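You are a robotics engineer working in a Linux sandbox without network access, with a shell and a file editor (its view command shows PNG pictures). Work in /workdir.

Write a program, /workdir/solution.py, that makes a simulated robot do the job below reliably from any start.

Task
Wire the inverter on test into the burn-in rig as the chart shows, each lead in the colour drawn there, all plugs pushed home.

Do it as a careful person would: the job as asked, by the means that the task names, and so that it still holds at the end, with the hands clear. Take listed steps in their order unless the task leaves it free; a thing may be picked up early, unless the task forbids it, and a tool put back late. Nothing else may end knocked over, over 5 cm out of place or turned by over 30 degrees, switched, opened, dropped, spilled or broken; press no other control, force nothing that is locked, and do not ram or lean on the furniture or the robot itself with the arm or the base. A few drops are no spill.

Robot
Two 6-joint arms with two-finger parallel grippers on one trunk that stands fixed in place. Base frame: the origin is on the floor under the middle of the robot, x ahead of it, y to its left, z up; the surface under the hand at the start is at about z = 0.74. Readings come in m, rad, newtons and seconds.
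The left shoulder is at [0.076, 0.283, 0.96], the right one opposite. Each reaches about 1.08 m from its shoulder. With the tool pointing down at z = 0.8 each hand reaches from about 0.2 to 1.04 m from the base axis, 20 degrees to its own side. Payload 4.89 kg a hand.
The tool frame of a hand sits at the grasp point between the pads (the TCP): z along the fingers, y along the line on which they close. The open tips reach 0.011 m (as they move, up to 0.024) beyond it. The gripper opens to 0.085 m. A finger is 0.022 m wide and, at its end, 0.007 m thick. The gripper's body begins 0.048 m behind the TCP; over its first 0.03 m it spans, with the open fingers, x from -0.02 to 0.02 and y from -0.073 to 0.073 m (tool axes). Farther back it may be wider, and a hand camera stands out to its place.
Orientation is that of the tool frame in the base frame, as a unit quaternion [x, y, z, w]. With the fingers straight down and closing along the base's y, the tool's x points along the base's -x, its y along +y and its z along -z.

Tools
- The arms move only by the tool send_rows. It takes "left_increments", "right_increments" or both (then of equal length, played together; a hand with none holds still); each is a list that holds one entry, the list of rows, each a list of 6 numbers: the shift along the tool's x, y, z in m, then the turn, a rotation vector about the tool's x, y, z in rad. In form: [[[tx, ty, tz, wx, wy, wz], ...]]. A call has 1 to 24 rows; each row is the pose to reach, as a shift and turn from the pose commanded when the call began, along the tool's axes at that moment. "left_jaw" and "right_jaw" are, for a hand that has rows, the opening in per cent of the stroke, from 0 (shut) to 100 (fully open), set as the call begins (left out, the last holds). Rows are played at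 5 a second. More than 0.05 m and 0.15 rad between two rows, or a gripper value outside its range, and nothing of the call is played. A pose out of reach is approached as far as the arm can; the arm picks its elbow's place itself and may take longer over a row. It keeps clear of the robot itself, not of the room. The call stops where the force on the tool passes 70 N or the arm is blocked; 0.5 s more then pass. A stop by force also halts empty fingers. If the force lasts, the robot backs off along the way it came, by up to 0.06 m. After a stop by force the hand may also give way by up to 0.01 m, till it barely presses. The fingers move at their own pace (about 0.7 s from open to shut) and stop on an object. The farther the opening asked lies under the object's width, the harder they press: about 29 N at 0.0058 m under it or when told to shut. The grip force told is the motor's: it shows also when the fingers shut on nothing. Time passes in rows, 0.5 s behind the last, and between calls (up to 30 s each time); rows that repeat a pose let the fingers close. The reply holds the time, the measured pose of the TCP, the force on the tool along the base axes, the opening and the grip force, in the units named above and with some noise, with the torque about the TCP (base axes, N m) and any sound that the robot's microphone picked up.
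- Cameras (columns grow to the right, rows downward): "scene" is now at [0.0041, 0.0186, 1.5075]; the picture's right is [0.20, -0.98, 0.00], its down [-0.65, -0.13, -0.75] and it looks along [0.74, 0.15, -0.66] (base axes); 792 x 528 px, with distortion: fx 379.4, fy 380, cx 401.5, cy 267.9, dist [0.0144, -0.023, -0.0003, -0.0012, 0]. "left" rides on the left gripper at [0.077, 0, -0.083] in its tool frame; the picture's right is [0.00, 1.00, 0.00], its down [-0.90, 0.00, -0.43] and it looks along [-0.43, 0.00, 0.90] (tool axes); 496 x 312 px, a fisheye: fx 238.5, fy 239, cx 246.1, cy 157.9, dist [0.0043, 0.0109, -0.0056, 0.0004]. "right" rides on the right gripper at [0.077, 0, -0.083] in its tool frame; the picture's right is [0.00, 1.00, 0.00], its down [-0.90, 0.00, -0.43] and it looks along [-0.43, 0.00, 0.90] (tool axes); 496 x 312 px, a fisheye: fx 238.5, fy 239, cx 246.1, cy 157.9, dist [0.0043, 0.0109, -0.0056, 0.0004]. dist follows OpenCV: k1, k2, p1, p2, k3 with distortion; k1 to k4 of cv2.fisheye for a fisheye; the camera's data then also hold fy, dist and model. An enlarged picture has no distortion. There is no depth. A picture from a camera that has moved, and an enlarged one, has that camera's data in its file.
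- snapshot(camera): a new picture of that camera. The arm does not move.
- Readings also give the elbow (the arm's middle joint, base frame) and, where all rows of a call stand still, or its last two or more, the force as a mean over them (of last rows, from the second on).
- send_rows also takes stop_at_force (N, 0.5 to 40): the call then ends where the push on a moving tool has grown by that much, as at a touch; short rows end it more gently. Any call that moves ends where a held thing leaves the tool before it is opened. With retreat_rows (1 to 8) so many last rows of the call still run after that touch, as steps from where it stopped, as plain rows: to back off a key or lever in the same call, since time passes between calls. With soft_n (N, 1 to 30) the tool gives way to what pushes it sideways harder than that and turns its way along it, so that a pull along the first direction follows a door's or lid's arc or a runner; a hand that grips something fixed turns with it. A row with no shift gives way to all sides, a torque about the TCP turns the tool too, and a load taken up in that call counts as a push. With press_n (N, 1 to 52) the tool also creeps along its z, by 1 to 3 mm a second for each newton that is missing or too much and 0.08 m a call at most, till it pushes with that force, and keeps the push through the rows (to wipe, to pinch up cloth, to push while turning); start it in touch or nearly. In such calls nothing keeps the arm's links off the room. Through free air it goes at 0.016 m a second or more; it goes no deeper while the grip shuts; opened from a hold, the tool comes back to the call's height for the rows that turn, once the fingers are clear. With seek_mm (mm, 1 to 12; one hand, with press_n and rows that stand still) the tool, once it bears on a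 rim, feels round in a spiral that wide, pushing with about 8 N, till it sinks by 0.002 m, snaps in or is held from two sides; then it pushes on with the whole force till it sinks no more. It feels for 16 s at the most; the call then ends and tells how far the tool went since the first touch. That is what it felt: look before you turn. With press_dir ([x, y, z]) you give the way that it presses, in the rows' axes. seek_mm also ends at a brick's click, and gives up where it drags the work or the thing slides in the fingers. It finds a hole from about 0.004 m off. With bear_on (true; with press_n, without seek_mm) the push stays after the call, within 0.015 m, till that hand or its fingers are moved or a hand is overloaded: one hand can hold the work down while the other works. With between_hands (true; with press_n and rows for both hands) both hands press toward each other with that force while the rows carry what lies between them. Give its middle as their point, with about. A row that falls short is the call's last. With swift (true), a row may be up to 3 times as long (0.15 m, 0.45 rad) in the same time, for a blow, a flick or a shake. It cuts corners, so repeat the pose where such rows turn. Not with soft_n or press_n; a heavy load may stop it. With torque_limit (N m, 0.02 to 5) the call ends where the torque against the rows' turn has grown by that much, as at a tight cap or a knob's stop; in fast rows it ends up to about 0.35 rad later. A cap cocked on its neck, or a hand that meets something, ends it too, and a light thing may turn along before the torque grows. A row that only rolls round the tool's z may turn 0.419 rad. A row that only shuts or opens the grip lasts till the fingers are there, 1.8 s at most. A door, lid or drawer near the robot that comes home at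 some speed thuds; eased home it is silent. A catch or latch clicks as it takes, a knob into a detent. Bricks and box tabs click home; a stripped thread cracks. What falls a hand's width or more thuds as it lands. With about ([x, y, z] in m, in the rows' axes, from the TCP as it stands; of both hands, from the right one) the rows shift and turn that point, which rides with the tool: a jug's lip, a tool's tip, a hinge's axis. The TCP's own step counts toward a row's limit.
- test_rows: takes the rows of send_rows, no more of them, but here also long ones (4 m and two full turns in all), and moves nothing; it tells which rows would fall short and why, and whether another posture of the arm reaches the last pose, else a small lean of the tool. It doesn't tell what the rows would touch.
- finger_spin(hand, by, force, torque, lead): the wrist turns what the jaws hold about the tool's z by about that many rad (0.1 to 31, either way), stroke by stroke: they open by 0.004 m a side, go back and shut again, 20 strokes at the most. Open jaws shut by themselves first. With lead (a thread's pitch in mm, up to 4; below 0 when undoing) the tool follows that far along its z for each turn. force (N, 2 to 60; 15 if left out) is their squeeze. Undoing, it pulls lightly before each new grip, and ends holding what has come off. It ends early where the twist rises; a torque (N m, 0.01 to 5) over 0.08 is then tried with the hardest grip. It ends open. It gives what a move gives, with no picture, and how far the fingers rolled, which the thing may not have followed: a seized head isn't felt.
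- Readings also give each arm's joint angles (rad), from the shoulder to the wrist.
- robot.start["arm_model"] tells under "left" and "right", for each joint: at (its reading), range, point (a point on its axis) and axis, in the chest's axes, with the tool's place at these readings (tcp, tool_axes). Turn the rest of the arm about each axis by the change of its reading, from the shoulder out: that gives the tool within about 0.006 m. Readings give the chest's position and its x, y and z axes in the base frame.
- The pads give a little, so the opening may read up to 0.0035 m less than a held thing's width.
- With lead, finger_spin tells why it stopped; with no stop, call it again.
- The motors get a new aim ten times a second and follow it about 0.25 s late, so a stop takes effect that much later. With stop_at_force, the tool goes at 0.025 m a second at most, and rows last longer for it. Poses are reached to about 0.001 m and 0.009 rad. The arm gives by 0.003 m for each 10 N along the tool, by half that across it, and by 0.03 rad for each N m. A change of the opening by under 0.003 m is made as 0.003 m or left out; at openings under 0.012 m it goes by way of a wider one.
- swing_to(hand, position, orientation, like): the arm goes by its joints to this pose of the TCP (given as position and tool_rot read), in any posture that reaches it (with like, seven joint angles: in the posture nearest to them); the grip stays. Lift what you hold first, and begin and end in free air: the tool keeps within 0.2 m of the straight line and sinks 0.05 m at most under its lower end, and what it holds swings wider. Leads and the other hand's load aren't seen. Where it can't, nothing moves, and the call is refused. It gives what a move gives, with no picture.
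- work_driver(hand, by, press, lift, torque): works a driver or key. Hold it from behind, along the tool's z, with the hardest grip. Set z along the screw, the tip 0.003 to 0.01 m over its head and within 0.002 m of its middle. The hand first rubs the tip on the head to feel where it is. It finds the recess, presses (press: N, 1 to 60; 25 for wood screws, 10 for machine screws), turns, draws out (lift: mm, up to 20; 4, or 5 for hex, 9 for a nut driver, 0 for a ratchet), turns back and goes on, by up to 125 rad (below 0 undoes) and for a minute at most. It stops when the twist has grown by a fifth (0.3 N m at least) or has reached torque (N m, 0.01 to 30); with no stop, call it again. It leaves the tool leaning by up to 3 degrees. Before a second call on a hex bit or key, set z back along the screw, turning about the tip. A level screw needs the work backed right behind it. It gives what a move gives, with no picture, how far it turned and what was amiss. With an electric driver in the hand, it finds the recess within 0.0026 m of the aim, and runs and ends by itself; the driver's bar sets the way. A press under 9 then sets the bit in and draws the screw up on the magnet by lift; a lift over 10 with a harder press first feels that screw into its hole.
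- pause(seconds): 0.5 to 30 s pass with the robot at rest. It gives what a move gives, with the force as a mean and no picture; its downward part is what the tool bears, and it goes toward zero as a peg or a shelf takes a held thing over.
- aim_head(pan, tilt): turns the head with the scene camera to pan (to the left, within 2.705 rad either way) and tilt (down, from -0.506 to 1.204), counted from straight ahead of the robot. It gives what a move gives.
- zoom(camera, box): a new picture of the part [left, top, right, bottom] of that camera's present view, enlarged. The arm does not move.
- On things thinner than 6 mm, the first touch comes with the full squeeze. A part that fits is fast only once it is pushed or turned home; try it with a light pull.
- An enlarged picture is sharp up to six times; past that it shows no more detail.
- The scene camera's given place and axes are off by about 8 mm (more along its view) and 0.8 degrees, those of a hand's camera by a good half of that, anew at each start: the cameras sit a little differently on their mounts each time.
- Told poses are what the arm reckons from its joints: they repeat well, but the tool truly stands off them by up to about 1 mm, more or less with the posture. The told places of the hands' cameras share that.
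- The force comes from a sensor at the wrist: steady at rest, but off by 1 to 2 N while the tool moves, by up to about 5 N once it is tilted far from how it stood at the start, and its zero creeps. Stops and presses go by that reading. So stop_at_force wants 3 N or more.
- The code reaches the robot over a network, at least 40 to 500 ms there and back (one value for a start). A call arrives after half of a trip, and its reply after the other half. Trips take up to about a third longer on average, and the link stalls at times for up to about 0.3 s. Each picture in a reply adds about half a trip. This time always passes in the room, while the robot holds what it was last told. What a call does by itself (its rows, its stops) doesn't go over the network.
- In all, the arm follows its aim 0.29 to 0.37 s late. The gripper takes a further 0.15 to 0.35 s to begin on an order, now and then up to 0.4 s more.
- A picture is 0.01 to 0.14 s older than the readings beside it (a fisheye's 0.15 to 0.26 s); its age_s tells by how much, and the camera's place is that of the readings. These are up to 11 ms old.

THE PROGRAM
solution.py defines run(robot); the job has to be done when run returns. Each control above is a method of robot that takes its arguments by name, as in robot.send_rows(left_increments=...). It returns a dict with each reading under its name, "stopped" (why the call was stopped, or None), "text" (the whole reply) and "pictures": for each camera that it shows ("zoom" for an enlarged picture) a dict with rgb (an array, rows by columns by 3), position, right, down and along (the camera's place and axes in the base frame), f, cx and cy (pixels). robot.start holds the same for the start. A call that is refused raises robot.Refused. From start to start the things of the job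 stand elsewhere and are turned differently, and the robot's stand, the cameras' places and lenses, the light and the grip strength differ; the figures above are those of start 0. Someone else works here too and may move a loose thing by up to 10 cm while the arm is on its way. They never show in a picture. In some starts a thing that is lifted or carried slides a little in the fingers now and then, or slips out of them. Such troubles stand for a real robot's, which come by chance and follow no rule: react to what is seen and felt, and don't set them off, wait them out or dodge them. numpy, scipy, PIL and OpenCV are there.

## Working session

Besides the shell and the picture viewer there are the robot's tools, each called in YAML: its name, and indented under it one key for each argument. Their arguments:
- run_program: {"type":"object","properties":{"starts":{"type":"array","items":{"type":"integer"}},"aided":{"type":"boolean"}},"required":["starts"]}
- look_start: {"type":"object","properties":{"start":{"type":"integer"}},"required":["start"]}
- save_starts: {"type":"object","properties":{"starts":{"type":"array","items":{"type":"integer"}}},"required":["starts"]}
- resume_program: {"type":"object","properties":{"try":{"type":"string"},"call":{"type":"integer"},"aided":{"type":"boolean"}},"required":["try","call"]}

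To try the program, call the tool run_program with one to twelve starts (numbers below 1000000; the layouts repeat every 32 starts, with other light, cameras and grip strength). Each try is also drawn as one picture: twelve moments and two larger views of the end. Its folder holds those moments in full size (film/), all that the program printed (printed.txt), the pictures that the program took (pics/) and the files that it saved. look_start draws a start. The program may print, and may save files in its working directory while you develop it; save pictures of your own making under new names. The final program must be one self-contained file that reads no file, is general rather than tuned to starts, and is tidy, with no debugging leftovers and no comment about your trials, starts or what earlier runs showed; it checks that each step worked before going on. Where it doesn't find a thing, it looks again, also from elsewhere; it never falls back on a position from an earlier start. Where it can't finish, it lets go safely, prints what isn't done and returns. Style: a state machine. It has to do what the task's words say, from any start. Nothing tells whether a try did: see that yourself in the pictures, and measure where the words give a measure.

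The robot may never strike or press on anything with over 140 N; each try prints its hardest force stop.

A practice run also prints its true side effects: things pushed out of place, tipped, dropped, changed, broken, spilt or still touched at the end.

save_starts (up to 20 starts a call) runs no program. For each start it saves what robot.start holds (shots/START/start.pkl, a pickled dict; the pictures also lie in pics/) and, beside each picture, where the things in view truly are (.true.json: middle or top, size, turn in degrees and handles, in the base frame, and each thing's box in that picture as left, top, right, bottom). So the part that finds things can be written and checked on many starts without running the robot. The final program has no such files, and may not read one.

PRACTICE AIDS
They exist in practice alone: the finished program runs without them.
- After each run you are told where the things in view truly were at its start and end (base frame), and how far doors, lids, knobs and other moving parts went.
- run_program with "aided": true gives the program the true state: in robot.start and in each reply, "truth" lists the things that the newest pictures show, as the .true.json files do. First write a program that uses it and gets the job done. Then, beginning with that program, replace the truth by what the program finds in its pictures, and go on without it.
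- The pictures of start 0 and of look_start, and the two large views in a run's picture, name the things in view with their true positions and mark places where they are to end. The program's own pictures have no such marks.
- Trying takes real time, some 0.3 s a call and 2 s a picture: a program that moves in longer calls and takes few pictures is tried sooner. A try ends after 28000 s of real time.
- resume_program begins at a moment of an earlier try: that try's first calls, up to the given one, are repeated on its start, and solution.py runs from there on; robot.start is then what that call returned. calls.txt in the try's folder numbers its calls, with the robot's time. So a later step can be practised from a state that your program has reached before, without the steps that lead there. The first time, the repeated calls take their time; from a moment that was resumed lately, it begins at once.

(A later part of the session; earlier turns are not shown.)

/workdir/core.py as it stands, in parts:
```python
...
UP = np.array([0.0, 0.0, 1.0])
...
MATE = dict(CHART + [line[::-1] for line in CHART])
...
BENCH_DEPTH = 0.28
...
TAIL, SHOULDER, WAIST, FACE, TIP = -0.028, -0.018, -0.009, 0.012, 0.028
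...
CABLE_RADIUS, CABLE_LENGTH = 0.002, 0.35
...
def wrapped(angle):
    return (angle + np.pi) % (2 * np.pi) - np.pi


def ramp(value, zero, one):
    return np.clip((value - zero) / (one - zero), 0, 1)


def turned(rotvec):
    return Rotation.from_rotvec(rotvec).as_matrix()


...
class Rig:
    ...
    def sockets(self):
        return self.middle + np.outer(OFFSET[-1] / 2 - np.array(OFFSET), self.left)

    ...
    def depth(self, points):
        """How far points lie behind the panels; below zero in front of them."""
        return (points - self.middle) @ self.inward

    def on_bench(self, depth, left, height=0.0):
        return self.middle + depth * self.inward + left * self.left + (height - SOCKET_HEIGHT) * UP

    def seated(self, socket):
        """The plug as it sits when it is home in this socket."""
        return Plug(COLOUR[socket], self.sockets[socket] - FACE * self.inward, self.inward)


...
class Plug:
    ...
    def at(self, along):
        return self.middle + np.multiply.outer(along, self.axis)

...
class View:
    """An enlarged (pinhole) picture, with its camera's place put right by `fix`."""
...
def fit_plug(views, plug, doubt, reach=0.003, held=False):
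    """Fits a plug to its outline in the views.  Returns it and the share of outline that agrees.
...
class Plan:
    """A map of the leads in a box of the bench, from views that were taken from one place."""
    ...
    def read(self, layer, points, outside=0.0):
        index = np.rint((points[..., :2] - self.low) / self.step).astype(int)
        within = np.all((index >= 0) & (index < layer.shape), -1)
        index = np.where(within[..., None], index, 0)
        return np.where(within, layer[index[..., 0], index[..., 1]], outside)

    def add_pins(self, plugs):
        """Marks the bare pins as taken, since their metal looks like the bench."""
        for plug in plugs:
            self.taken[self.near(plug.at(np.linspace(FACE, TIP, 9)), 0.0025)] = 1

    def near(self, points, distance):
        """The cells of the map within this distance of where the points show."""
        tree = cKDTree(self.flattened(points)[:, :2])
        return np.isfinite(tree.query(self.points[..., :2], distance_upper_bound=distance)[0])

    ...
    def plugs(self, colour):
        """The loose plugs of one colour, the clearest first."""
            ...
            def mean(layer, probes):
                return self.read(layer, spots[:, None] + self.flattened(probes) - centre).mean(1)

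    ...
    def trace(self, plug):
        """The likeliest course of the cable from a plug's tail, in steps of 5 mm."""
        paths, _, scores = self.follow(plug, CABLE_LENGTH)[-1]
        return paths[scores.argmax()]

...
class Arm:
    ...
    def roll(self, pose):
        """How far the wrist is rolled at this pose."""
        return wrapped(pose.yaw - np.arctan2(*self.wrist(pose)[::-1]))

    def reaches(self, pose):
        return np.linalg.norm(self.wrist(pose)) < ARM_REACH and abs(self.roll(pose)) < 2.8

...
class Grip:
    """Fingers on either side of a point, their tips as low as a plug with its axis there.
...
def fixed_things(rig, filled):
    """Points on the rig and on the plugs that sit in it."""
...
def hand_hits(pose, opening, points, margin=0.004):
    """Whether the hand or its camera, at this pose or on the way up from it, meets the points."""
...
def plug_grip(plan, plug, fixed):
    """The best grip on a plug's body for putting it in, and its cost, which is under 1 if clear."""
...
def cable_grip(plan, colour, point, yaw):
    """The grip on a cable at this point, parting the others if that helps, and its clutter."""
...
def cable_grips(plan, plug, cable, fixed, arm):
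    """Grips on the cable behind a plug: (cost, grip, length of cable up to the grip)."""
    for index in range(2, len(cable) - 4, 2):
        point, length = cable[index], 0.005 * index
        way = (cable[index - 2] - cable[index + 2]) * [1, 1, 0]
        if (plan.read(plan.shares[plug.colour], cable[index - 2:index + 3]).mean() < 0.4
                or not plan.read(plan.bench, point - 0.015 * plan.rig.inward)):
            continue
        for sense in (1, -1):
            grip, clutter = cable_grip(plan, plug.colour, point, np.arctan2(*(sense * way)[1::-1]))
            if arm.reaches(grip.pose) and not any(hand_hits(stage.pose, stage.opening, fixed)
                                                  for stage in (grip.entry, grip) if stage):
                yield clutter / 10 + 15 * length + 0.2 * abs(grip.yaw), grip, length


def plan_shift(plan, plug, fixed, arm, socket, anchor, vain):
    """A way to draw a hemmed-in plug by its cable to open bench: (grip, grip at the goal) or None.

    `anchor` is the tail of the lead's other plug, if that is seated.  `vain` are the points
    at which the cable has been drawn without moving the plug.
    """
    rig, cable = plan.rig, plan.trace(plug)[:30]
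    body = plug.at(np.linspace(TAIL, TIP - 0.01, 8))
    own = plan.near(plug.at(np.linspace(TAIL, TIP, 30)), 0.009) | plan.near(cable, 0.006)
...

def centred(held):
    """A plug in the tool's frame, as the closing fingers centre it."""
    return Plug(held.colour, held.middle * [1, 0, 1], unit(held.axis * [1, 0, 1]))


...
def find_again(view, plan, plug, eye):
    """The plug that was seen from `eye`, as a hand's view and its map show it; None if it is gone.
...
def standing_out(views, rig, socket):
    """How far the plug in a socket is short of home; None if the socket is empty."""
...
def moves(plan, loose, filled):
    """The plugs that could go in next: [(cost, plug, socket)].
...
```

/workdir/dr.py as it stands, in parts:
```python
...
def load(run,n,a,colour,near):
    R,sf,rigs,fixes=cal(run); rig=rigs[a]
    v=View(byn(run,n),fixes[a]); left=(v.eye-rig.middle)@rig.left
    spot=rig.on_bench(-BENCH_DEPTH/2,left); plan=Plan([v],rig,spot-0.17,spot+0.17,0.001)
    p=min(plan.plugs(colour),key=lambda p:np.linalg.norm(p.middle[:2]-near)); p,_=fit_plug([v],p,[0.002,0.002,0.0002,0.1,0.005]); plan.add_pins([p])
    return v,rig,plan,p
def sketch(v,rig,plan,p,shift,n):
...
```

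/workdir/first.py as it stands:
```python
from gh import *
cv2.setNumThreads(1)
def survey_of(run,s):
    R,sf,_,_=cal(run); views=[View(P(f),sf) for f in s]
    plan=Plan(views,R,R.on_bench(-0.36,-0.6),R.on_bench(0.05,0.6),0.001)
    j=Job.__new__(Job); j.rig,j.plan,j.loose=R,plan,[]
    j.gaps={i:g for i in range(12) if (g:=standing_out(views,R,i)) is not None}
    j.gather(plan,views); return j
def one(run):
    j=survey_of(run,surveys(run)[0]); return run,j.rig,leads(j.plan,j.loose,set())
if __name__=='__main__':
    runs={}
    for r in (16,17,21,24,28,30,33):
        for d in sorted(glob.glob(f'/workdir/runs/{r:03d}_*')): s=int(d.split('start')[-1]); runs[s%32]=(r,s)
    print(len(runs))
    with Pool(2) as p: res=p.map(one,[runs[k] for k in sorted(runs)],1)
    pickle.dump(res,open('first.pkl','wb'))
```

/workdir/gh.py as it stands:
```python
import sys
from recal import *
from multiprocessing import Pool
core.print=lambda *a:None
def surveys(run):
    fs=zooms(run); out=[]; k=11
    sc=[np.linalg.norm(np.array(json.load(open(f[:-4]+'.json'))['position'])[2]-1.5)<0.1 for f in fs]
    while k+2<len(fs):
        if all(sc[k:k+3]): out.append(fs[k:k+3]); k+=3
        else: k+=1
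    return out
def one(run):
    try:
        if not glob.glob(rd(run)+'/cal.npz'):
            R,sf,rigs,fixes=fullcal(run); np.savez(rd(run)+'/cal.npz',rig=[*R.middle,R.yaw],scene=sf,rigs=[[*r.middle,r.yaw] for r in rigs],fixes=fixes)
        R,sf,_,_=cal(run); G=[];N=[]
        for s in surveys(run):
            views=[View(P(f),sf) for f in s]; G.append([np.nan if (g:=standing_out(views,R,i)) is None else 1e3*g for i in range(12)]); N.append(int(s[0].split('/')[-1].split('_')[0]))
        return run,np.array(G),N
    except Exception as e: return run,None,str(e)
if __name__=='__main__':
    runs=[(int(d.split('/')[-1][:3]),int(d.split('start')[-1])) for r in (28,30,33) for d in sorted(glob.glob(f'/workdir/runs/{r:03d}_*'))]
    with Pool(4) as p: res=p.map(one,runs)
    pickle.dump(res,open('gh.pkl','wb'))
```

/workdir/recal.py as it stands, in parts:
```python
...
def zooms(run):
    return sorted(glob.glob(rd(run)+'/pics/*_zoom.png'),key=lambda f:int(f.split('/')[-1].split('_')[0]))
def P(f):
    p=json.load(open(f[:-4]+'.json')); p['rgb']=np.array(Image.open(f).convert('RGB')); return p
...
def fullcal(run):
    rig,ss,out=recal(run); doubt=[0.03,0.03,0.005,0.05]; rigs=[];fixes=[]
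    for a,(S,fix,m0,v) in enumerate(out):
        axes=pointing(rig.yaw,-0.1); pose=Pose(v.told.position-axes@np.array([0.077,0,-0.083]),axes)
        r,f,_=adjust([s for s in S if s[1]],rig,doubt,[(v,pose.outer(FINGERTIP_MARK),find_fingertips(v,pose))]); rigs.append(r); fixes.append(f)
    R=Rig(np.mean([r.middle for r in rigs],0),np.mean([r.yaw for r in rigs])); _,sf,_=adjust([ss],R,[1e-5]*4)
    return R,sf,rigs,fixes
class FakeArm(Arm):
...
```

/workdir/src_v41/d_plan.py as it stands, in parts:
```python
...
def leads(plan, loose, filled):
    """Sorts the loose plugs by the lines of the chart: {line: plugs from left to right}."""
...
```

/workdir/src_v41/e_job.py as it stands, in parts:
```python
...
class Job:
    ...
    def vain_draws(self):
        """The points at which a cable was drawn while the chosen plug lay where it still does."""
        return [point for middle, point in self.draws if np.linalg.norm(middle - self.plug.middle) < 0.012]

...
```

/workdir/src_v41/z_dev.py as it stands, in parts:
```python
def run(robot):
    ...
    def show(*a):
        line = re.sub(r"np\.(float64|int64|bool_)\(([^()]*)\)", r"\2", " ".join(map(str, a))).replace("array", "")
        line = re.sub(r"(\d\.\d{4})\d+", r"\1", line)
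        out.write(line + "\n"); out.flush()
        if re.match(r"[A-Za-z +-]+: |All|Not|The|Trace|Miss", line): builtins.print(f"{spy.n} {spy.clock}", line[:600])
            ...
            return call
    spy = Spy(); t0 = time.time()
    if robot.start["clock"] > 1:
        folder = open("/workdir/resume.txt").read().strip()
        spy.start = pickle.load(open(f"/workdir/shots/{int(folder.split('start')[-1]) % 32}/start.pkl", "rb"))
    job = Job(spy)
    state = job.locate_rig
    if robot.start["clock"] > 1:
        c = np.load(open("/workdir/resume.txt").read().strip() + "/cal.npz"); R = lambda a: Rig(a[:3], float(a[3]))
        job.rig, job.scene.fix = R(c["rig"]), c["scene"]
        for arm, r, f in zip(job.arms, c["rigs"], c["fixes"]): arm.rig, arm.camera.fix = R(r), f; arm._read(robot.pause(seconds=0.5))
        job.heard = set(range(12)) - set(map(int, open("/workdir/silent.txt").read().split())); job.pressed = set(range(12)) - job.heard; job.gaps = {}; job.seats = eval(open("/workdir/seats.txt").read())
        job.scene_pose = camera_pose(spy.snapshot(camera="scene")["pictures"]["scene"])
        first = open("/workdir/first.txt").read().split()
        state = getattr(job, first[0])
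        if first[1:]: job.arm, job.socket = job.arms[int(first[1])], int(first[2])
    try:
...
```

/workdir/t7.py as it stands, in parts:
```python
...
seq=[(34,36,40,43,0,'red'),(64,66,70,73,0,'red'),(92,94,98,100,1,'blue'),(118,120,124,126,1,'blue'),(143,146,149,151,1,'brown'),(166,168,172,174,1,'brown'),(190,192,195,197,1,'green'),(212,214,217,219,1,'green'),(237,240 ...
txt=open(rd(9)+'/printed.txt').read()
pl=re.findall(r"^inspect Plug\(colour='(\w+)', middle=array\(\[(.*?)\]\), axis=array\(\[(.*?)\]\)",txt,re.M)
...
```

```bash
cd /workdir && cat > dr4.py <<'E'
"""Replays the draws of one try: python dr4.py RUN:START colour socket [picnums]"""
from gh import *
from dr import sketch
cv2.setNumThreads(1)
def num(f): return int(f.split('/')[-1].split('_')[0])
def J(f): return json.load(open(f[:-4]+'.json'))
def cases(run,colour):
    R,sf,rigs,fixes=cal(run); fs=zooms(run)
    for s in surveys(run):
        k=fs.index(s[2])
        if k+2>=len(fs) or not(0.98<J(fs[k+1])['position'][2]<1.04 and 1.07<J(fs[k+2])['position'][2]<1.13): continue
        spot=np.array(J(fs[k+1])['position'])[:2]+[0.04,0]
        a=int(spot[1]<0); rig=rigs[a]; v=View(P(fs[k+2]),fixes[a]); c=rig.on_bench(-BENCH_DEPTH/2,(v.eye-rig.middle)@rig.left)
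        plan=Plan([v],rig,c-0.17,c+0.17,0.001)
        v0=View(P(fs[k+1]),fixes[a]); c0=np.array([*spot,rig.bench]); p0=Plan([v0],rig,c0-0.055,c0+0.055,0.0005)
        ps=[p for p in p0.plugs(colour) if np.linalg.norm(p.at(WAIST)[:2]-spot)<0.02]
        if not ps: continue
        p,_=fit_plug([v0],ps[0],[0.002,0.002,0.0002,0.1,0.005]); plan.add_pins([p])
        views=[View(P(f),sf) for f in s]; filled={i for i in range(12) if standing_out(views,R,i) is not None}
        yield num(fs[k+2]),a,v,rig,plan,p,filled
if __name__=='__main__':
    run=tuple(map(int,sys.argv[1].split(':'))); sock=int(sys.argv[3]); ims=[]; draws=[]
    for n,a,v,rig,plan,p,filled in cases(run,sys.argv[2]):
        vain=[pt for m,pt in draws if np.linalg.norm(m-p.middle)<0.012]
        s=plan_shift(plan,p,fixed_things(rig,filled),FakeArm(a),rig.sockets[sock],rig.seated(MATE[sock]).at(TAIL) if MATE[sock] in filled else None,vain)
        draws.append((p.middle,s[0].point if s else p.middle))
        print(n,p.middle[:2].round(3),round(np.degrees(p.yaw)),len(vain),s and (s[0].point[:2].round(3),bool(s[0].entry),(s[1].point-s[0].point)[:2].round(2),round(s[1].yaw-s[0].yaw,2)))
        ims.append(cv2.resize(sketch(v,rig,plan,p,s,n),None,fx=0.78,fy=0.78,interpolation=cv2.INTER_AREA))
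    show(ims[:16])
E
python dr4.py 41:239 brown 9
```

```text
223 [ 0.799 -0.175] -25 0 (array([ 0.71 , -0.174]), True, array([-0.04,  0.04]), np.float64(0.93))
242 [ 0.81  -0.167] -10 0 (array([ 0.725, -0.174]), True, array([-0.04,  0.01]), np.float64(-0.83))
316 [ 0.806 -0.164] -1 1 (array([ 0.73 , -0.176]), True, array([-0.04,  0.04]), np.float64(-0.98))
335 [ 0.797 -0.132] 24 0 (array([ 0.745, -0.158]), True, array([-0.06,  0.  ]), np.float64(0.0))
457 [ 0.804 -0.15 ] 25 0 (array([ 0.744, -0.181]), True, array([-0.07,  0.01]), np.float64(0.0))
498 [ 0.805 -0.15 ] 26 1 (array([ 0.745, -0.182]), True, array([-0.07,  0.01]), np.float64(0.0))
536 [ 0.809 -0.126] 36 0 (array([ 0.749, -0.174]), True, array([-0.08, -0.01]), np.float64(-0.13))
555 [ 0.811 -0.129] 40 1 (array([ 0.747, -0.189]), True, array([-0.07, -0.02]), np.float64(0.0))
572 [ 0.811 -0.128] 42 2 (array([ 0.748, -0.189]), True, array([-0.09, -0.01]), np.float64(-0.23))
711 [ 0.809 -0.12 ] 39 3 (array([ 0.75, -0.17]), True, array([-0.09, -0.02]), np.float64(-0.18))
```

View /workdir/v/a.png

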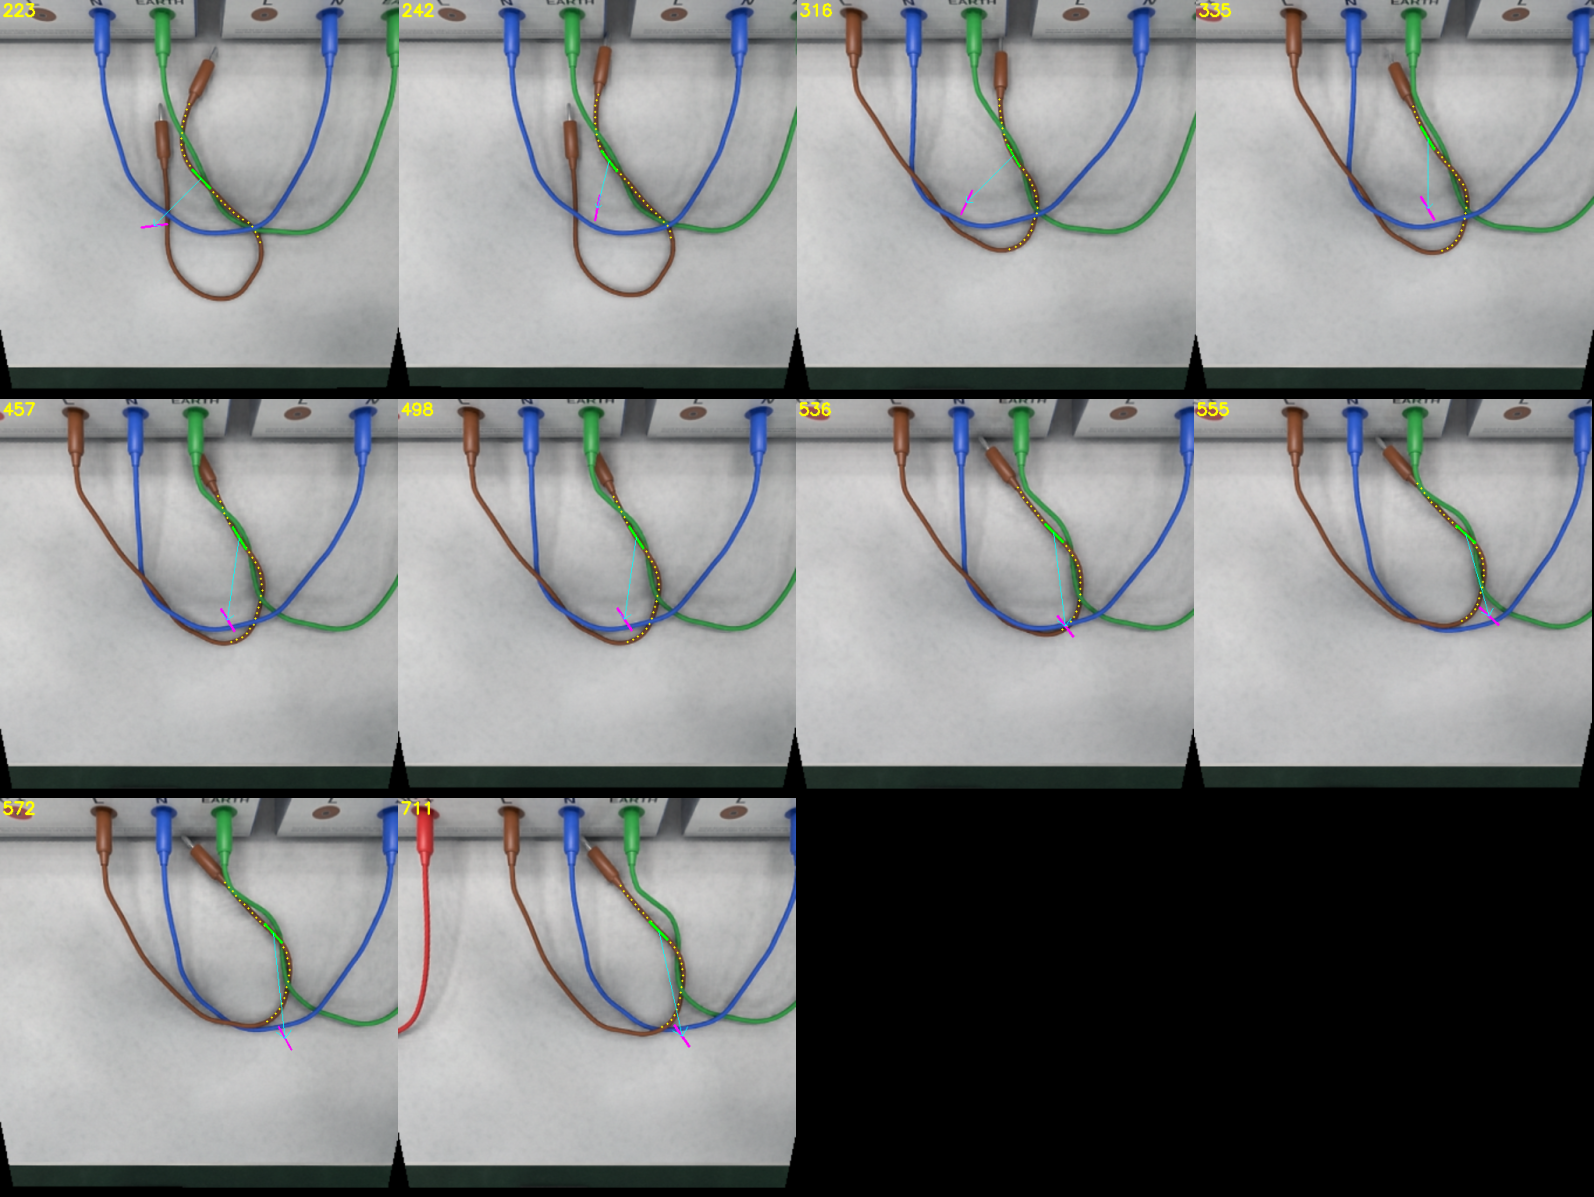

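```bash
cd /workdir && cat > dr5.py <<'E'
from dr4 import *
run=(41,239)
C=list(cases(run,'brown')); 
for c in C: c[2].rgb=c[2].rgb.astype(np.uint8)
pickle.dump(C,open('c239.pkl','wb'))
for n,a,v,rig,plan,p,filled in C:
    if n not in (223,242,316,335,536,711): continue
    fixed=fixed_things(rig,filled); cable=plan.trace(p)[:50]; arm=FakeArm(a); print('==',n,'plug grip',plug_grip(plan,p,fixed)[1])
    row=[]
    for index in range(2,46,2):
        point=cable[index]; way=(cable[index-2]-cable[index+2])*[1,1,0]
        g,cl=cable_grip(plan,'brown',point,np.arctan2(way[1],way[0]))
        hit=[any(hand_hits(Grip(s.point,s.yaw,t,s.opening).pose,s.opening,fixed) for s in (g.entry,g) if s) for t in (0,0.25,0.45)]
        row.append(f"{index*5}:{cl:.0f}{'e' if g.entry else ''}{''.join('X' if h else '.' for h in hit) if any(hit) else ''}")
    print(' '.join(row))
E
python dr5.py
```

```text
== 223 plug grip inf
10:67eX.. 20:207e 30:290e 40:180e 50:60e 60:53e 70:47e 80:90 90:51e 100:66e 110:93e 120:170e 130:324e 140:219e 150:8 160:0 170:0 180:0 190:0 200:2 210:1 220:0
== 242 plug grip inf
10:46eX.. 20:101e 30:219e 40:168e 50:68e 60:56e 70:56e 80:68e 90:63e 100:60e 110:81e 120:157e 130:324e 140:273e 150:19e 160:0 170:0 180:0 190:1 200:4 210:0 220:0
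== 316 plug grip inf
10:88e 20:192e 30:200e 40:103e 50:62e 60:82e 70:60e 80:58e 90:148e 100:346e 110:288e 120:53e 130:19e 140:1 150:0 160:8 170:25e 180:45e 190:49e 200:77e..X 210:159e..X 220:260..X
== 335 plug grip inf
10:52e 20:47e 30:45e 40:52e 50:51e 60:108e 70:51e 80:50e 90:98e 100:354e 110:334e 120:78e 130:21e 140:2 150:1 160:1 170:22e 180:36e 190:48e 200:58e..X 210:182e..X 220:240e..X
== 536 plug grip inf
10:51eXXX 20:48eX.. 30:45eX.. 40:44eX.. 50:50e 60:50e 70:108e 80:61e 90:60e 100:104e 110:221e 120:200e 130:207e 140:204e 150:89e 160:58e 170:108e 180:225e 190:262 200:246 210:264..X 220:183e..X
== 711 plug grip inf
10:45eXXX 20:42eXX. 30:40eX.. 40:39eX.. 50:39e 60:60e 70:86e 80:84e 90:67e 100:162e 110:209e 120:96e 130:50e 140:80e 150:114e 160:52e 170:47e 180:41e 190:22e 200:3 210:0 220:0..X
```

```bash
cd /workdir && cat > dr6.py <<'E'
"""Collects all draws of the recent batches, with the plug's movement."""
from dr4 import *
from first import survey_of
def one(run):
    if not glob.glob(rd(run)+'/cal.npz'):
        R,sf,rigs,fixes=fullcal(run); np.savez(rd(run)+'/cal.npz',rig=[*R.middle,R.yaw],scene=sf,rigs=[[*r.middle,r.yaw] for r in rigs],fixes=fixes)
    R,sf,rigs,fixes=cal(run); fs=zooms(run); S=surveys(run); out=[]
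    for s,nxt in zip(S,S[1:]):
        k=fs.index(s[2])
        if k+2>=len(fs) or not(0.98<J(fs[k+1])['position'][2]<1.04 and 1.07<J(fs[k+2])['position'][2]<1.13): continue
        spot=np.array(J(fs[k+1])['position'])[:2]+[0.04,0]
        j=survey_of(run,s)
        if not j.loose: continue
        p=min(j.loose,key=lambda p:np.linalg.norm(p.at(WAIST)[:2]-spot)); a=int(p.middle[1]<0); rig=rigs[a]; filled=set(j.gaps)
        opts=[o for o in moves(j.plan,j.loose,filled) if o[1] is p]
        if not opts: continue
        sock=min(opts,key=lambda o:o[0])[2]
        after=[q for q in survey_of(run,nxt).loose if q.colour==p.colour]
        moved=min([np.linalg.norm(q.middle-p.middle) for q in after],default=np.nan)
        v0=View(P(fs[k+1]),fixes[a]); c0=p.at(WAIST); q=find_again(v0,Plan([v0],rig,c0-0.055,c0+0.055,0.0005),p,j.plan.eye)
        out.append(dict(run=run,n=num(fs[k+2]),a=a,plug=q or p,filled=filled,sock=sock,moved=moved,loose=[x for x in j.loose if x is not p]))
    return out
if __name__=='__main__':
    runs=[(int(d.split('/')[-1][:3]),int(d.split('start')[-1])) for r in (36,37,39,41) for d in sorted(glob.glob(f'/workdir/runs/{r:03d}_*')) if 'drawing' in open(d+'/printed.txt').read()]
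    with Pool(3) as p: res=sum(p.map(one,runs,1),[])
    pickle.dump(res,open('draws.pkl','wb')); print(len(res))
E
nproc; (timeout 570 python dr6.py > dr6.out 2>&1; cat dr6.out)
```

```text
2
125
```

```bash
cd /workdir && python - <<'E'
p='src/d_plan.py'; s=open(p).read()
old=s[s.index("def plan_shift("):s.index("def centred(")]
new='''def elbow_room(plan, plug, cable):
    """For each cell of the map, how far off everything is but this plug and this stretch of cable."""
    own = plan.near(plug.at(np.linspace(TAIL, TIP, 30)), 0.009) | plan.near(cable, 0.006)
    return ndimage.distance_transform_edt(~ndimage.binary_opening((plan.taken > 0.6) & ~own)) * plan.step


def brink(rig, points, margin):
    """How much nearer than the margin the points are to the bench's edge."""
    return np.maximum(margin - BENCH_DEPTH - rig.depth(points), 0)


def dragging(plan, room, plug, cable, goals):
    """Ways to take a plug along by the end of this short stretch of cable: (turn, cost for each goal)."""
    rig, length = plan.rig, 0.005 * (len(cable) - 1)
    for yaw in (plug.yaw, *(rig.yaw + np.linspace(-1, 1, 5))):
        turn = wrapped(yaw - plug.yaw)
        laid, behind = (goals[:, None] + (points - cable[-1]) @ turned(turn * UP).T
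                        for points in (plug.at(np.linspace(TAIL, TIP - 0.01, 8)), cable[:-1]))
        yield turn, (8 * ramp(plan.read(room, laid).min(1), 0.035, 0.012)
                     + ramp(plan.read(room, behind).min(1), 0.008, 0.002)
                     + 8 * ramp(rig.depth(laid).max(1), -0.08, -0.04) + abs(turn) * (0.3 + 10 * length)
                     + 2 * max(abs(wrapped(yaw - rig.yaw)) - 0.6, 0)
                     + 100 * brink(rig, laid, 0.05).max(1) + 25 * brink(rig, goals, 0.06 + length))


def hauling(rig, cable, goals):
    """The way to pull this long stretch of cable through by its end: (turns, costs), for each goal."""
    before, after = cable[-1] - cable[-9], goals - cable[-9]
    pull = np.linalg.norm(after, axis=1) - np.linalg.norm(before)
    turns = wrapped(np.arctan2(after[:, 1], after[:, 0]) - np.arctan2(before[1], before[0]))
    yield turns, 3 + 8 * ramp(pull, 0.1, 0.0) + np.abs(turns) + 50 * brink(rig, goals, 0.06)


def plan_shift(plan, plug, fixed, arm, socket, anchor, vain):
    """A way to draw a hemmed-in plug by its cable to open bench: (grip, grip at the goal) or None.

    A grip near the plug takes it along.  One farther off pulls the cable through, as is needed
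    where it is twisted with another.  `anchor` is the tail of the lead's other plug, if that is
    seated.  `vain` are the points at which the cable has been drawn without freeing the plug.
    """
    rig, cable = plan.rig, plan.trace(plug)
    rooms = elbow_room(plan, plug, cable[:30]), elbow_room(plan, plug, cable)
    steps = np.arange(-0.15, 0.151, 0.01)
    least = 0.025 + 0.02 * min(len(vain), 3)
    shifts = np.array([(x, y, 0) for x in steps for y in steps if least < np.hypot(x, y) < 0.16])
    choices = []
    for cost, grip, index in cable_grips(plan, plug, cable[:50], fixed, arm):
        far = index > 24
        room, goals, stretch = rooms[far], grip.point + shifts, cable[:index + 1]
        way = plan.read(room, grip.point + np.linspace(0.1, 1, 20)[:, None] * shifts[:, None])
        meets = way < min(plan.read(room, grip.point) - 0.001, 0.008)
        shoving = np.maximum.accumulate(meets, axis=1).mean(1)
        cost += sum(3 * ramp(np.linalg.norm(grip.point - point), 0.06, 0.02) for point in vain)
        cost = (cost + 1.5 * ramp(way.min(1), 0.016, 0.004) + 5 * np.linalg.norm(goals - socket, axis=1)
                + (5 + 40 * shoving) * np.linalg.norm(shifts, axis=1))
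        cost[brink(rig, goals, 0.03) > 0] = np.inf
        if anchor is not None:
            free = CABLE_LENGTH - 0.005 * index - (0.02 if far else 0.06)
            cost[np.linalg.norm(goals - anchor, axis=1) > free] = np.inf
        for turn, more in hauling(rig, stretch, goals) if far else dragging(plan, room, plug, stretch, goals):
            yaws = np.broadcast_to(grip.yaw + turn, len(goals))
            choices += [((cost + more)[best], grip, Grip(goals[best], yaws[best], 0.0, grip.opening))
                        for best in np.argsort(cost + more)[:3]]
    for cost, grip, goal in sorted(choices, key=lambda choice: choice[0]):
        if (cost < np.inf and arm.reaches(goal.pose) and not hand_hits(goal.pose, goal.opening, fixed)
                and abs(arm.roll(goal.pose) - arm.roll(grip.pose)) < np.pi + 0.3):
            print("shift plan", round(cost, 2), grip, goal)  # dev
            return grip, goal
    return None


'''
s=s.replace(old,new)
a='''    """Grips on the cable behind a plug: (cost, grip, length of cable up to the grip)."""
    for index in range(2, len(cable) - 4, 2):
        point, length = cable[index], 0.005 * index
        way = (cable[index - 2] - cable[index + 2]) * [1, 1, 0]
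'''
b='''    """Grips on the cable behind a plug: (cost, grip, index of its point on the cable)."""
    for index in range(2, len(cable) - 4, 2):
        point, way = cable[index], (cable[index - 2] - cable[index + 2]) * [1, 1, 0]
'''
assert a in s; s=s.replace(a,b)
a="yield clutter / 10 + 15 * length + 0.2 * abs(grip.yaw), grip, length"
assert a in s; s=s.replace(a,"yield clutter / 10 + 0.075 * index + 0.2 * abs(grip.yaw), grip, index")
open(p,'w').write(s)
E
cat src/{a_head,b_vision,c_robot,d_plan,e_job}.py > core.py
cat > dr7.py <<'E'
from dr4 import *
D=pickle.load(open('draws.pkl','rb'))
def one(i):
    d=D[i]; run=d['run']; R,sf,rigs,fixes=cal(run); a=d['a']; rig=rigs[a]; p=d['plug']; sock=d['sock']; filled=d['filled']
    v=View(byn(run,d['n']),fixes[a]); c=rig.on_bench(-BENCH_DEPTH/2,(v.eye-rig.middle)@rig.left)
    plan=Plan([v],rig,c-0.17,c+0.17,0.001); plan.add_pins([p]+d['loose']); fixed=fixed_things(rig,filled)
    args=(plan,p,fixed,FakeArm(a),rig.sockets[sock],rig.seated(MATE[sock]).at(TAIL) if MATE[sock] in filled else None,[])
    cg=core.cable_grips; G=list(cg(plan,p,plan.trace(p)[:50],fixed,FakeArm(a))); res=[]
    for far in (False,True):
        log=[]; core.print=lambda *x:log.append(x)
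        core.cable_grips=lambda *x:[g for g in G if (g[2]>24)==far]
        s=core.plan_shift(*args)
        g=s and next(g for g in G if g[1] is s[0])
        res.append(s and (log[0][1],round(g[0]-0.075*g[2]-0.2*abs(g[1].yaw),1),g[2]*5,s))
    core.cable_grips=cg; im=None
    if res[1] and (not res[0] or res[1][0]<res[0][0]):
        im=cv2.resize(sketch(v,rig,plan,p,res[1][3],f"{run[1]}:{d['n']}"),None,fx=0.62,fy=0.62,interpolation=cv2.INTER_AREA)
    return d,res,im
if __name__=='__main__':
    with Pool(2) as p: res=p.map(one,range(len(D)),2)
    pickle.dump(res,open('dr7.pkl','wb'))
    for d,r,im in sorted(res,key=lambda x:x[1][0][0] if x[1][0] else 99):
        if not r[0] or r[0][0]>6: print(d['run'][1],d['n'],'moved',round(1e3*d['moved']),'near',r[0] and [float(x) for x in r[0][:3]],'far',r[1] and [float(x) for x in r[1][:3]],'*' if im is not None else '')
    easy=[d['moved'] for d,r,im in res if r[0] and r[0][0]<=6]; print(len(easy),np.mean(np.array(easy)>0.02))
    show([im for d,r,im in res if im is not None][:20])
E
time timeout 570 python dr7.py
```

```text
144 288 moved 64 near [6.16, 0.0, 30.0] far [7.8, 0.0, 130.0] 
176 236 moved 108 near [6.37, 0.0, 50.0] far [13.04, 0.0, 180.0] 
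144 236 moved 120 near [6.47, 0.0, 50.0] far [12.81, 0.0, 180.0] 
207 156 moved 68 near [6.95, 4.3, 10.0] far [8.9, 0.6, 140.0] 
189 393 moved 8 near [7.06, 3.7, 50.0] far None 
175 341 moved 37 near [7.13, 0.4, 70.0] far [7.48, -0.0, 180.0] 
207 560 moved 20 near [7.34, 0.0, 30.0] far [7.52, 0.0, 160.0] 
163 305 moved 19 near [7.45, 3.1, 50.0] far [8.0, -0.0, 200.0] 
195 451 moved 18 near [7.86, 3.5, 50.0] far [8.02, -0.0, 210.0] 
239 517 moved 15 near [8.13, 5.0, 40.0] far [13.25, 4.8, 150.0] 
175 319 moved 46 near [8.19, -0.0, 120.0] far [7.67, -0.0, 170.0] *
271 139 moved 5 near [8.68, 5.6, 40.0] far [8.56, -0.0, 220.0] *
239 335 moved 10 near [8.74, 4.5, 30.0] far [7.75, -0.0, 160.0] *
175 437 moved 93 near [9.27, 2.1, 90.0] far None 
239 536 moved 4 near [9.32, 5.0, 50.0] far [13.8, 5.8, 160.0] Traceback (most recent call last):
  File "/workdir/dr7.py", line 23, in <module>
    if not r[0] or r[0][0]>6: print(d['run'][1],d['n'],'moved',round(1e3*d['moved']),'near',r[0] and [float(x) for x in r[0][:3]],'far',r[1] and [float(x) for x in r[1][:3]],'*' if im is not None else '')
                                                               ~~~~~^^^^^^^^^^^^^^^^
ValueError: cannot convert float NaN to integer

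real	1m7.147s
user	2m12.140s
sys	0m0.302s
```

```bash
cd /workdir && cat > dr8.py <<'E'
from dr4 import *
res=pickle.load(open('dr7.pkl','rb'))
for d,r,im in sorted(res,key=lambda x:x[1][0][0] if x[1][0] else 99):
    if not r[0] or r[0][0]>9.3 or (r[0][0]<6 and (r[0][1]>2.5 or d['moved']<0.02)): print(d['run'][1],d['n'],'moved',np.round(1e3*d['moved']),'near',r[0] and [float(x) for x in r[0][:3]],'far',r[1] and [float(x) for x in r[1][:3]],'*' if im is not None else '')
easy=[d['moved'] for d,r,im in res if r[0] and r[0][0]<=6]; print(len(easy),np.mean(np.array(easy)>0.02))
show([im for d,r,im in res if im is not None][:20])
E
python dr8.py
```

```text
149 451 moved 15.0 near [1.3, -0.0, 10.0] far [7.68, 0.0, 170.0] 
165 236 moved 17.0 near [1.52, -0.0, 10.0] far [7.59, 0.0, 130.0] 
196 441 moved 7.0 near [1.79, 0.0, 40.0] far [8.43, -0.0, 130.0] 
166 429 moved 4.0 near [2.31, 0.0, 50.0] far None 
173 393 moved 4.0 near [2.34, -0.0, 50.0] far [8.65, 0.0, 130.0] 
207 136 moved 1.0 near [2.77, 0.0, 50.0] far [8.35, -0.0, 200.0] 
207 511 moved 19.0 near [3.41, 0.0, 60.0] far [10.52, 0.0, 150.0] 
166 447 moved 16.0 near [3.79, 0.0, 20.0] far [8.87, 0.6, 220.0] 
191 576 moved 3.0 near [4.35, 0.0, 70.0] far [8.07, -0.0, 170.0] 
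271 214 moved 4.0 near [4.7, 0.1, 90.0] far [7.43, 0.0, 130.0] 
168 431 moved 9.0 near [4.71, 0.8, 40.0] far [7.65, 0.0, 180.0] 
191 544 moved 16.0 near [4.83, 0.0, 60.0] far [7.76, -0.0, 150.0] 
271 193 moved 2.0 near [5.98, -0.0, 100.0] far [7.74, -0.0, 130.0] 
239 536 moved 4.0 near [9.32, 5.0, 50.0] far [13.8, 5.8, 160.0] 
239 457 moved nan near [9.75, 6.0, 40.0] far [12.26, 4.2, 150.0] 
239 316 moved 32.0 near [10.12, 6.2, 50.0] far [7.76, -0.0, 150.0] *
239 498 moved 9.0 near [10.21, 6.6, 40.0] far [12.38, 4.3, 150.0] 
239 395 moved nan near [10.37, 6.0, 40.0] far [12.45, 4.3, 150.0] 
239 555 moved 1.0 near [10.45, 4.7, 60.0] far [12.02, 3.8, 130.0] 
207 491 moved 28.0 near [10.51, 3.8, 10.0] far [8.85, 0.0, 180.0] *
239 242 moved 5.0 near [10.71, 5.6, 60.0] far [8.43, -0.0, 160.0] *
175 123 moved 2.0 near [10.72, 6.6, 40.0] far [12.65, 3.0, 190.0] 
239 223 moved 13.0 near [11.09, 4.7, 70.0] far [8.08, -0.0, 160.0] *
239 711 moved 7.0 near [11.16, 4.6, 50.0] far [8.09, 0.1, 200.0] *
175 268 moved 5.0 near [11.27, 4.9, 90.0] far [7.96, -0.0, 160.0] *
239 354 moved nan near [11.3, 7.8, 40.0] far [11.92, 4.0, 140.0] 
239 572 moved 9.0 near [11.78, 5.3, 60.0] far [11.62, 3.4, 130.0] *
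152 467 moved 3.0 near [11.95, 5.8, 50.0] far [7.64, 0.0, 160.0] *
96 0.8645833333333334
```

View /workdir/v/a.png

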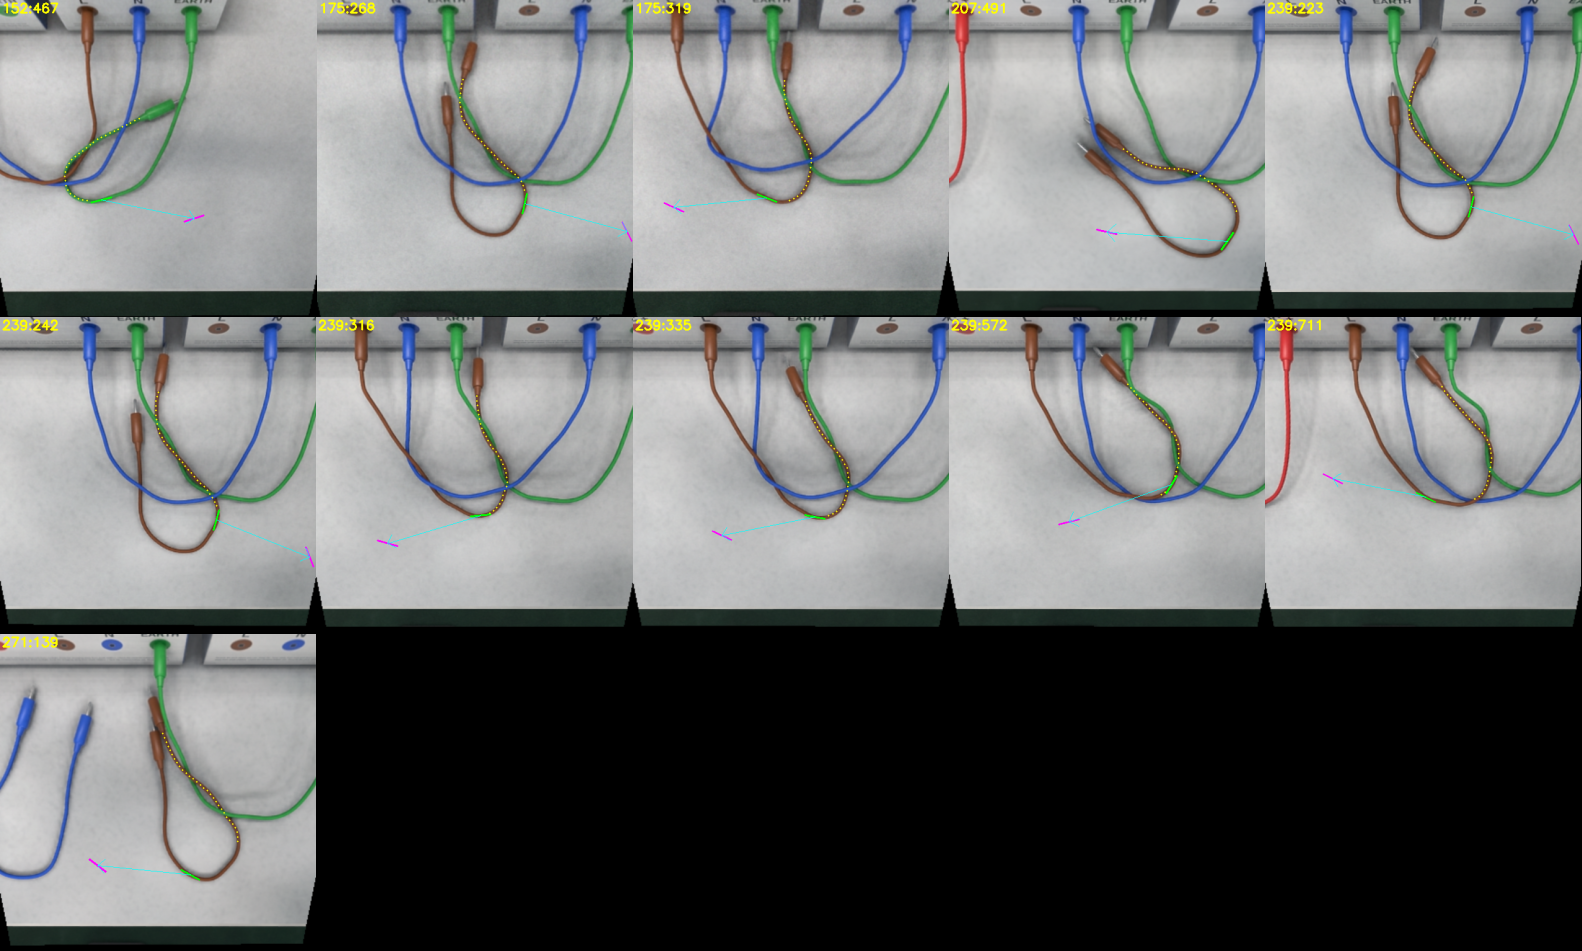

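```bash
cd /workdir && python - <<'E'
p='src/d_plan.py'; s=open(p).read()
s=s.replace("yield clutter / 10 + 0.075 * index","yield clutter / 8 + 0.075 * index")
s=s.replace("yield turns, 3 + 8 * ramp(pull","yield turns, 2.5 + 8 * ramp(pull")
open(p,'w').write(s)
p='src/e_job.py'; s=open(p).read()
a='''        """The points at which a cable was drawn while the chosen plug lay where it still does."""
        return [point for middle, point in self.draws if np.linalg.norm(middle - self.plug.middle) < 0.012]'''
b='''        """The points at which a cable was drawn while the chosen plug lay about where it still does."""
        return [point for middle, point in self.draws if np.linalg.norm(middle - self.plug.middle) < 0.02]'''
assert a in s; s=s.replace(a,b); open(p,'w').write(s)
E
python build.py; echo -n /workdir/runs/041_start239 > resume.txt
cat > pin.py <<'E'
from first import *
def pinned(plan, plug, loose):
    cable = plan.trace(plug)[:32]
    points = (cable[:-1, None] + np.diff(cable, axis=0)[:, None] * np.arange(0, 1, 0.2)[:, None]).reshape(-1, 3)
    over = sum(plan.read(plan.shares[colour], points) for colour in {other.colour for other in loose} - {plug.colour})
    return np.max((over > 0.7) * (plan.read(plan.shares[plug.colour], points) < 0.3) * np.linspace(1, 0, len(points)))
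def one(run):
    j=survey_of(run,surveys(run)[0]); L=leads(j.plan,j.loose,set()); M=moves(j.plan,j.loose,set())
    pin={p:pinned(j.plan,p,j.loose) for p in j.loose}
    line=lambda s:next(l for l in L if s in l)
    cost={l:min(c for c,p,s in M if s in l) for l in L}
    return run,[(l[0],round(float(cost[l]),1),[round(float(pin[p]),1) for p in L[l]]) for l in sorted(L,key=cost.get)]
if __name__=='__main__':
    runs={}
    for r in (33,36,37,39,41):
        for d in sorted(glob.glob(f'/workdir/runs/{r:03d}_*')):
            s=int(d.split('start')[-1])
            if glob.glob(d+'/cal.npz'): runs[s%32]=(r,s)
    with Pool(2) as p:
        for run,x in p.map(one,[runs[k] for k in sorted(runs)],1): print(run[1]%32,run[1],' '.join(f"{l}:{c}{v if max(v) else ''}" for l,c,v in x))
E
timeout 500 python pin.py
```

```text
0 160 6:3.7 3:3.7 7:3.8 0:4.3 1:4.4 8:5.4
1 129 6:3.3 8:3.9 7:4.0 0:4.3 1:5.8 3:6.6
2 130 6:3.7 3:3.9 1:4.5 7:6.0 8:6.6 0:6.8
3 227 6:3.0[0.5, 0.0] 0:3.3 3:3.6 7:3.9 8:5.4 1:6.0
4 196 7:3.3[0.0, 0.2] 3:4.4 1:4.7[0.0, 0.6] 8:5.2[0.1, 0.0] 0:5.5 6:7.9[0.0, 0.6]
5 165 8:2.5 3:3.0 7:4.0[0.0, 0.7] 0:4.1 6:4.5[0.8, 0.7] 1:4.9[0.6, 0.0]
6 198 3:3.1 7:3.2 0:3.8[0.0, 0.6] 1:4.1[0.1, 0.0] 6:5.1 8:5.1
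7 103 6:1.7 3:1.9 8:3.3 7:3.5 0:3.6 1:4.3[0.5, 0.0]
8 168 1:2.5[0.0, 0.8] 6:2.5 7:3.5 0:3.8 8:3.9 3:3.9[0.1, 0.0]
9 137 7:3.4 3:3.6 1:5.1 0:5.3 6:5.5 8:6.9
10 138 3:2.7[0.0, 0.2] 7:2.8[0.6, 0.3] 0:3.5 8:4.3 6:4.4 1:4.6
12 140 7:2.8 3:3.1 1:3.6[0.5, 0.0] 0:4.4 6:4.9 8:5.3
13 173 8:2.4 3:2.8[0.3, 0.0] 6:3.1 7:3.2 1:3.7[0.0, 0.2] 0:4.2
15 271 8:4.5[0.5, 0.0] 6:4.9[0.0, 0.3] 0:5.0 7:5.8 3:7.3[0.7, 0.0] 1:7.4[0.8, 0.8]
16 208 0:4.0 7:4.1[0.0, 0.5] 1:4.2 6:5.9 3:6.0[0.1, 0.0] 8:7.0
17 177 3:3.9 7:4.1 0:4.3[0.0, 0.5] 1:5.0[0.1, 0.0] 8:5.4 6:7.0[0.8, 0.0]
18 178 3:3.6 7:3.9 1:4.0 0:4.8 6:5.5 8:6.1
19 211 7:4.7 0:5.1 8:5.3 6:5.4 1:6.0[0.0, 0.1] 3:6.8[0.5, 0.0]
20 180 7:2.3 6:3.2 0:3.9 8:4.2 3:4.8 1:5.0
21 213 7:4.2 3:4.5 0:5.3[0.0, 0.4] 6:5.4 8:6.6 1:6.6
22 118 3:2.0 7:2.0 6:2.1 8:3.1[0.3, 0.0] 1:3.4 0:5.3
24 216 7:3.2 0:3.6 1:3.6[0.5, 0.0] 6:4.7[0.0, 0.5] 3:4.9 8:5.1
27 219 7:4.2 3:4.5 0:4.5 8:5.5 6:6.4[0.0, 0.5] 1:6.8
28 188 7:2.8 1:3.4 6:3.5[0.0, 0.4] 8:3.7[0.1, 0.0] 3:5.2 0:5.2
29 189 6:2.9 1:3.0 3:3.1[0.3, 0.0] 0:3.8 8:3.9 7:4.4
30 158 7:3.2 0:3.3[0.0, 0.4] 6:3.9 3:4.1 8:4.5 1:7.8
31 223 6:1.9 7:2.6[0.0, 0.6] 0:3.5[0.0, 0.2] 3:3.9 1:4.4[0.5, 0.0] 8:5.1
```

resume_program:
  try: "041_start239"
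  call: 281

```text
start 239: the program ran to its end; ended at 1632 s after 306 calls; force stops 0; side effects: none; picture: runs/042_start239/film.png
truly, at the start (base frame, m): red test lead middle [0.618, 0.308, 0.743]; red banana plug middle [0.727, 0.344, 0.746], turned -88.0 degrees; red banana plug middle [0.729, 0.28, 0.746], turned -88.0 degrees; black test lead middle [0.583, 0.137, 0.742]; black banana plug middle [0.698, 0.146, 0.746], turned -102.0 degrees; black banana plug middle [0.684, 0.084, 0.746], turned -102.0 degrees; red test lead middle [0.677, 0.114, 0.745]; red banana plug middle [0.786, 0.133, 0.746], turned -93.0 degrees; red banana plug middle [0.783, 0.069, 0.746], turned -93.0 degrees; brown test lead middle [0.636, -0.191, 0.744]; brown banana plug middle [0.747, -0.142, 0.746], turned -80.0 degrees; brown banana plug middle [0.741, -0.2, 0.746], turned -76.0 degrees; blue test lead middle [0.667, 0.001, 0.743]; blue banana plug middle [0.782, 0.0, 0.746], turned -106.0 degrees; blue banana plug middle [0.764, -0.061, 0.746], turned -106.0 degrees; green test lead middle [0.648, -0.276, 0.744]
truly, at the end (base frame, m): red test lead middle [0.716, 0.254, 0.761]; red banana plug middle [0.821, 0.324, 0.782], turned -90.0 degrees; red banana plug middle [0.821, 0.183, 0.782], turned -90.0 degrees; black test lead middle [0.725, 0.167, 0.76]; black banana plug middle [0.821, 0.274, 0.782], turned -90.0 degrees; black banana plug middle [0.821, 0.061, 0.782], turned -90.0 degrees; red test lead middle [0.715, 0.08, 0.764]; red banana plug middle [0.821, 0.135, 0.782], turned -90.0 degrees; red banana plug middle [0.821, 0.015, 0.782], turned -90.0 degrees; brown test lead middle [0.726, -0.149, 0.766]; brown banana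 plug middle [0.821, -0.051, 0.782], turned -90.0 degrees; brown banana plug middle [0.821, -0.221, 0.782], turned -90.0 degrees; blue test lead middle [0.72, -0.175, 0.764]; blue banana plug middle [0.821, -0.097, 0.782], turned -90.0 degrees; blue banana plug middle [0.821, -0.271, 0.782], turned -90.0 degrees; green test lead middle [0.72, -0.231, 0.76]
7 774.2 load L: no room to grip the plug, drawing it clear
24 839.5 load L: no room to grip the plug, drawing it clear
38 896.0 inverter EARTH: the plug is not quite home
61 966.1 load L: no room to grip the plug, drawing it clear
260 1510.2 supply -: no room to grip the plug, drawing it clear
304 1631.0 All six leads are in.
gaps [-0.0, 0.5, 0.0, -0.3, -0.0, -0.3, -0.0, -0.1, 0.2, 0.5, 0.5, 0.4] real 1263
```

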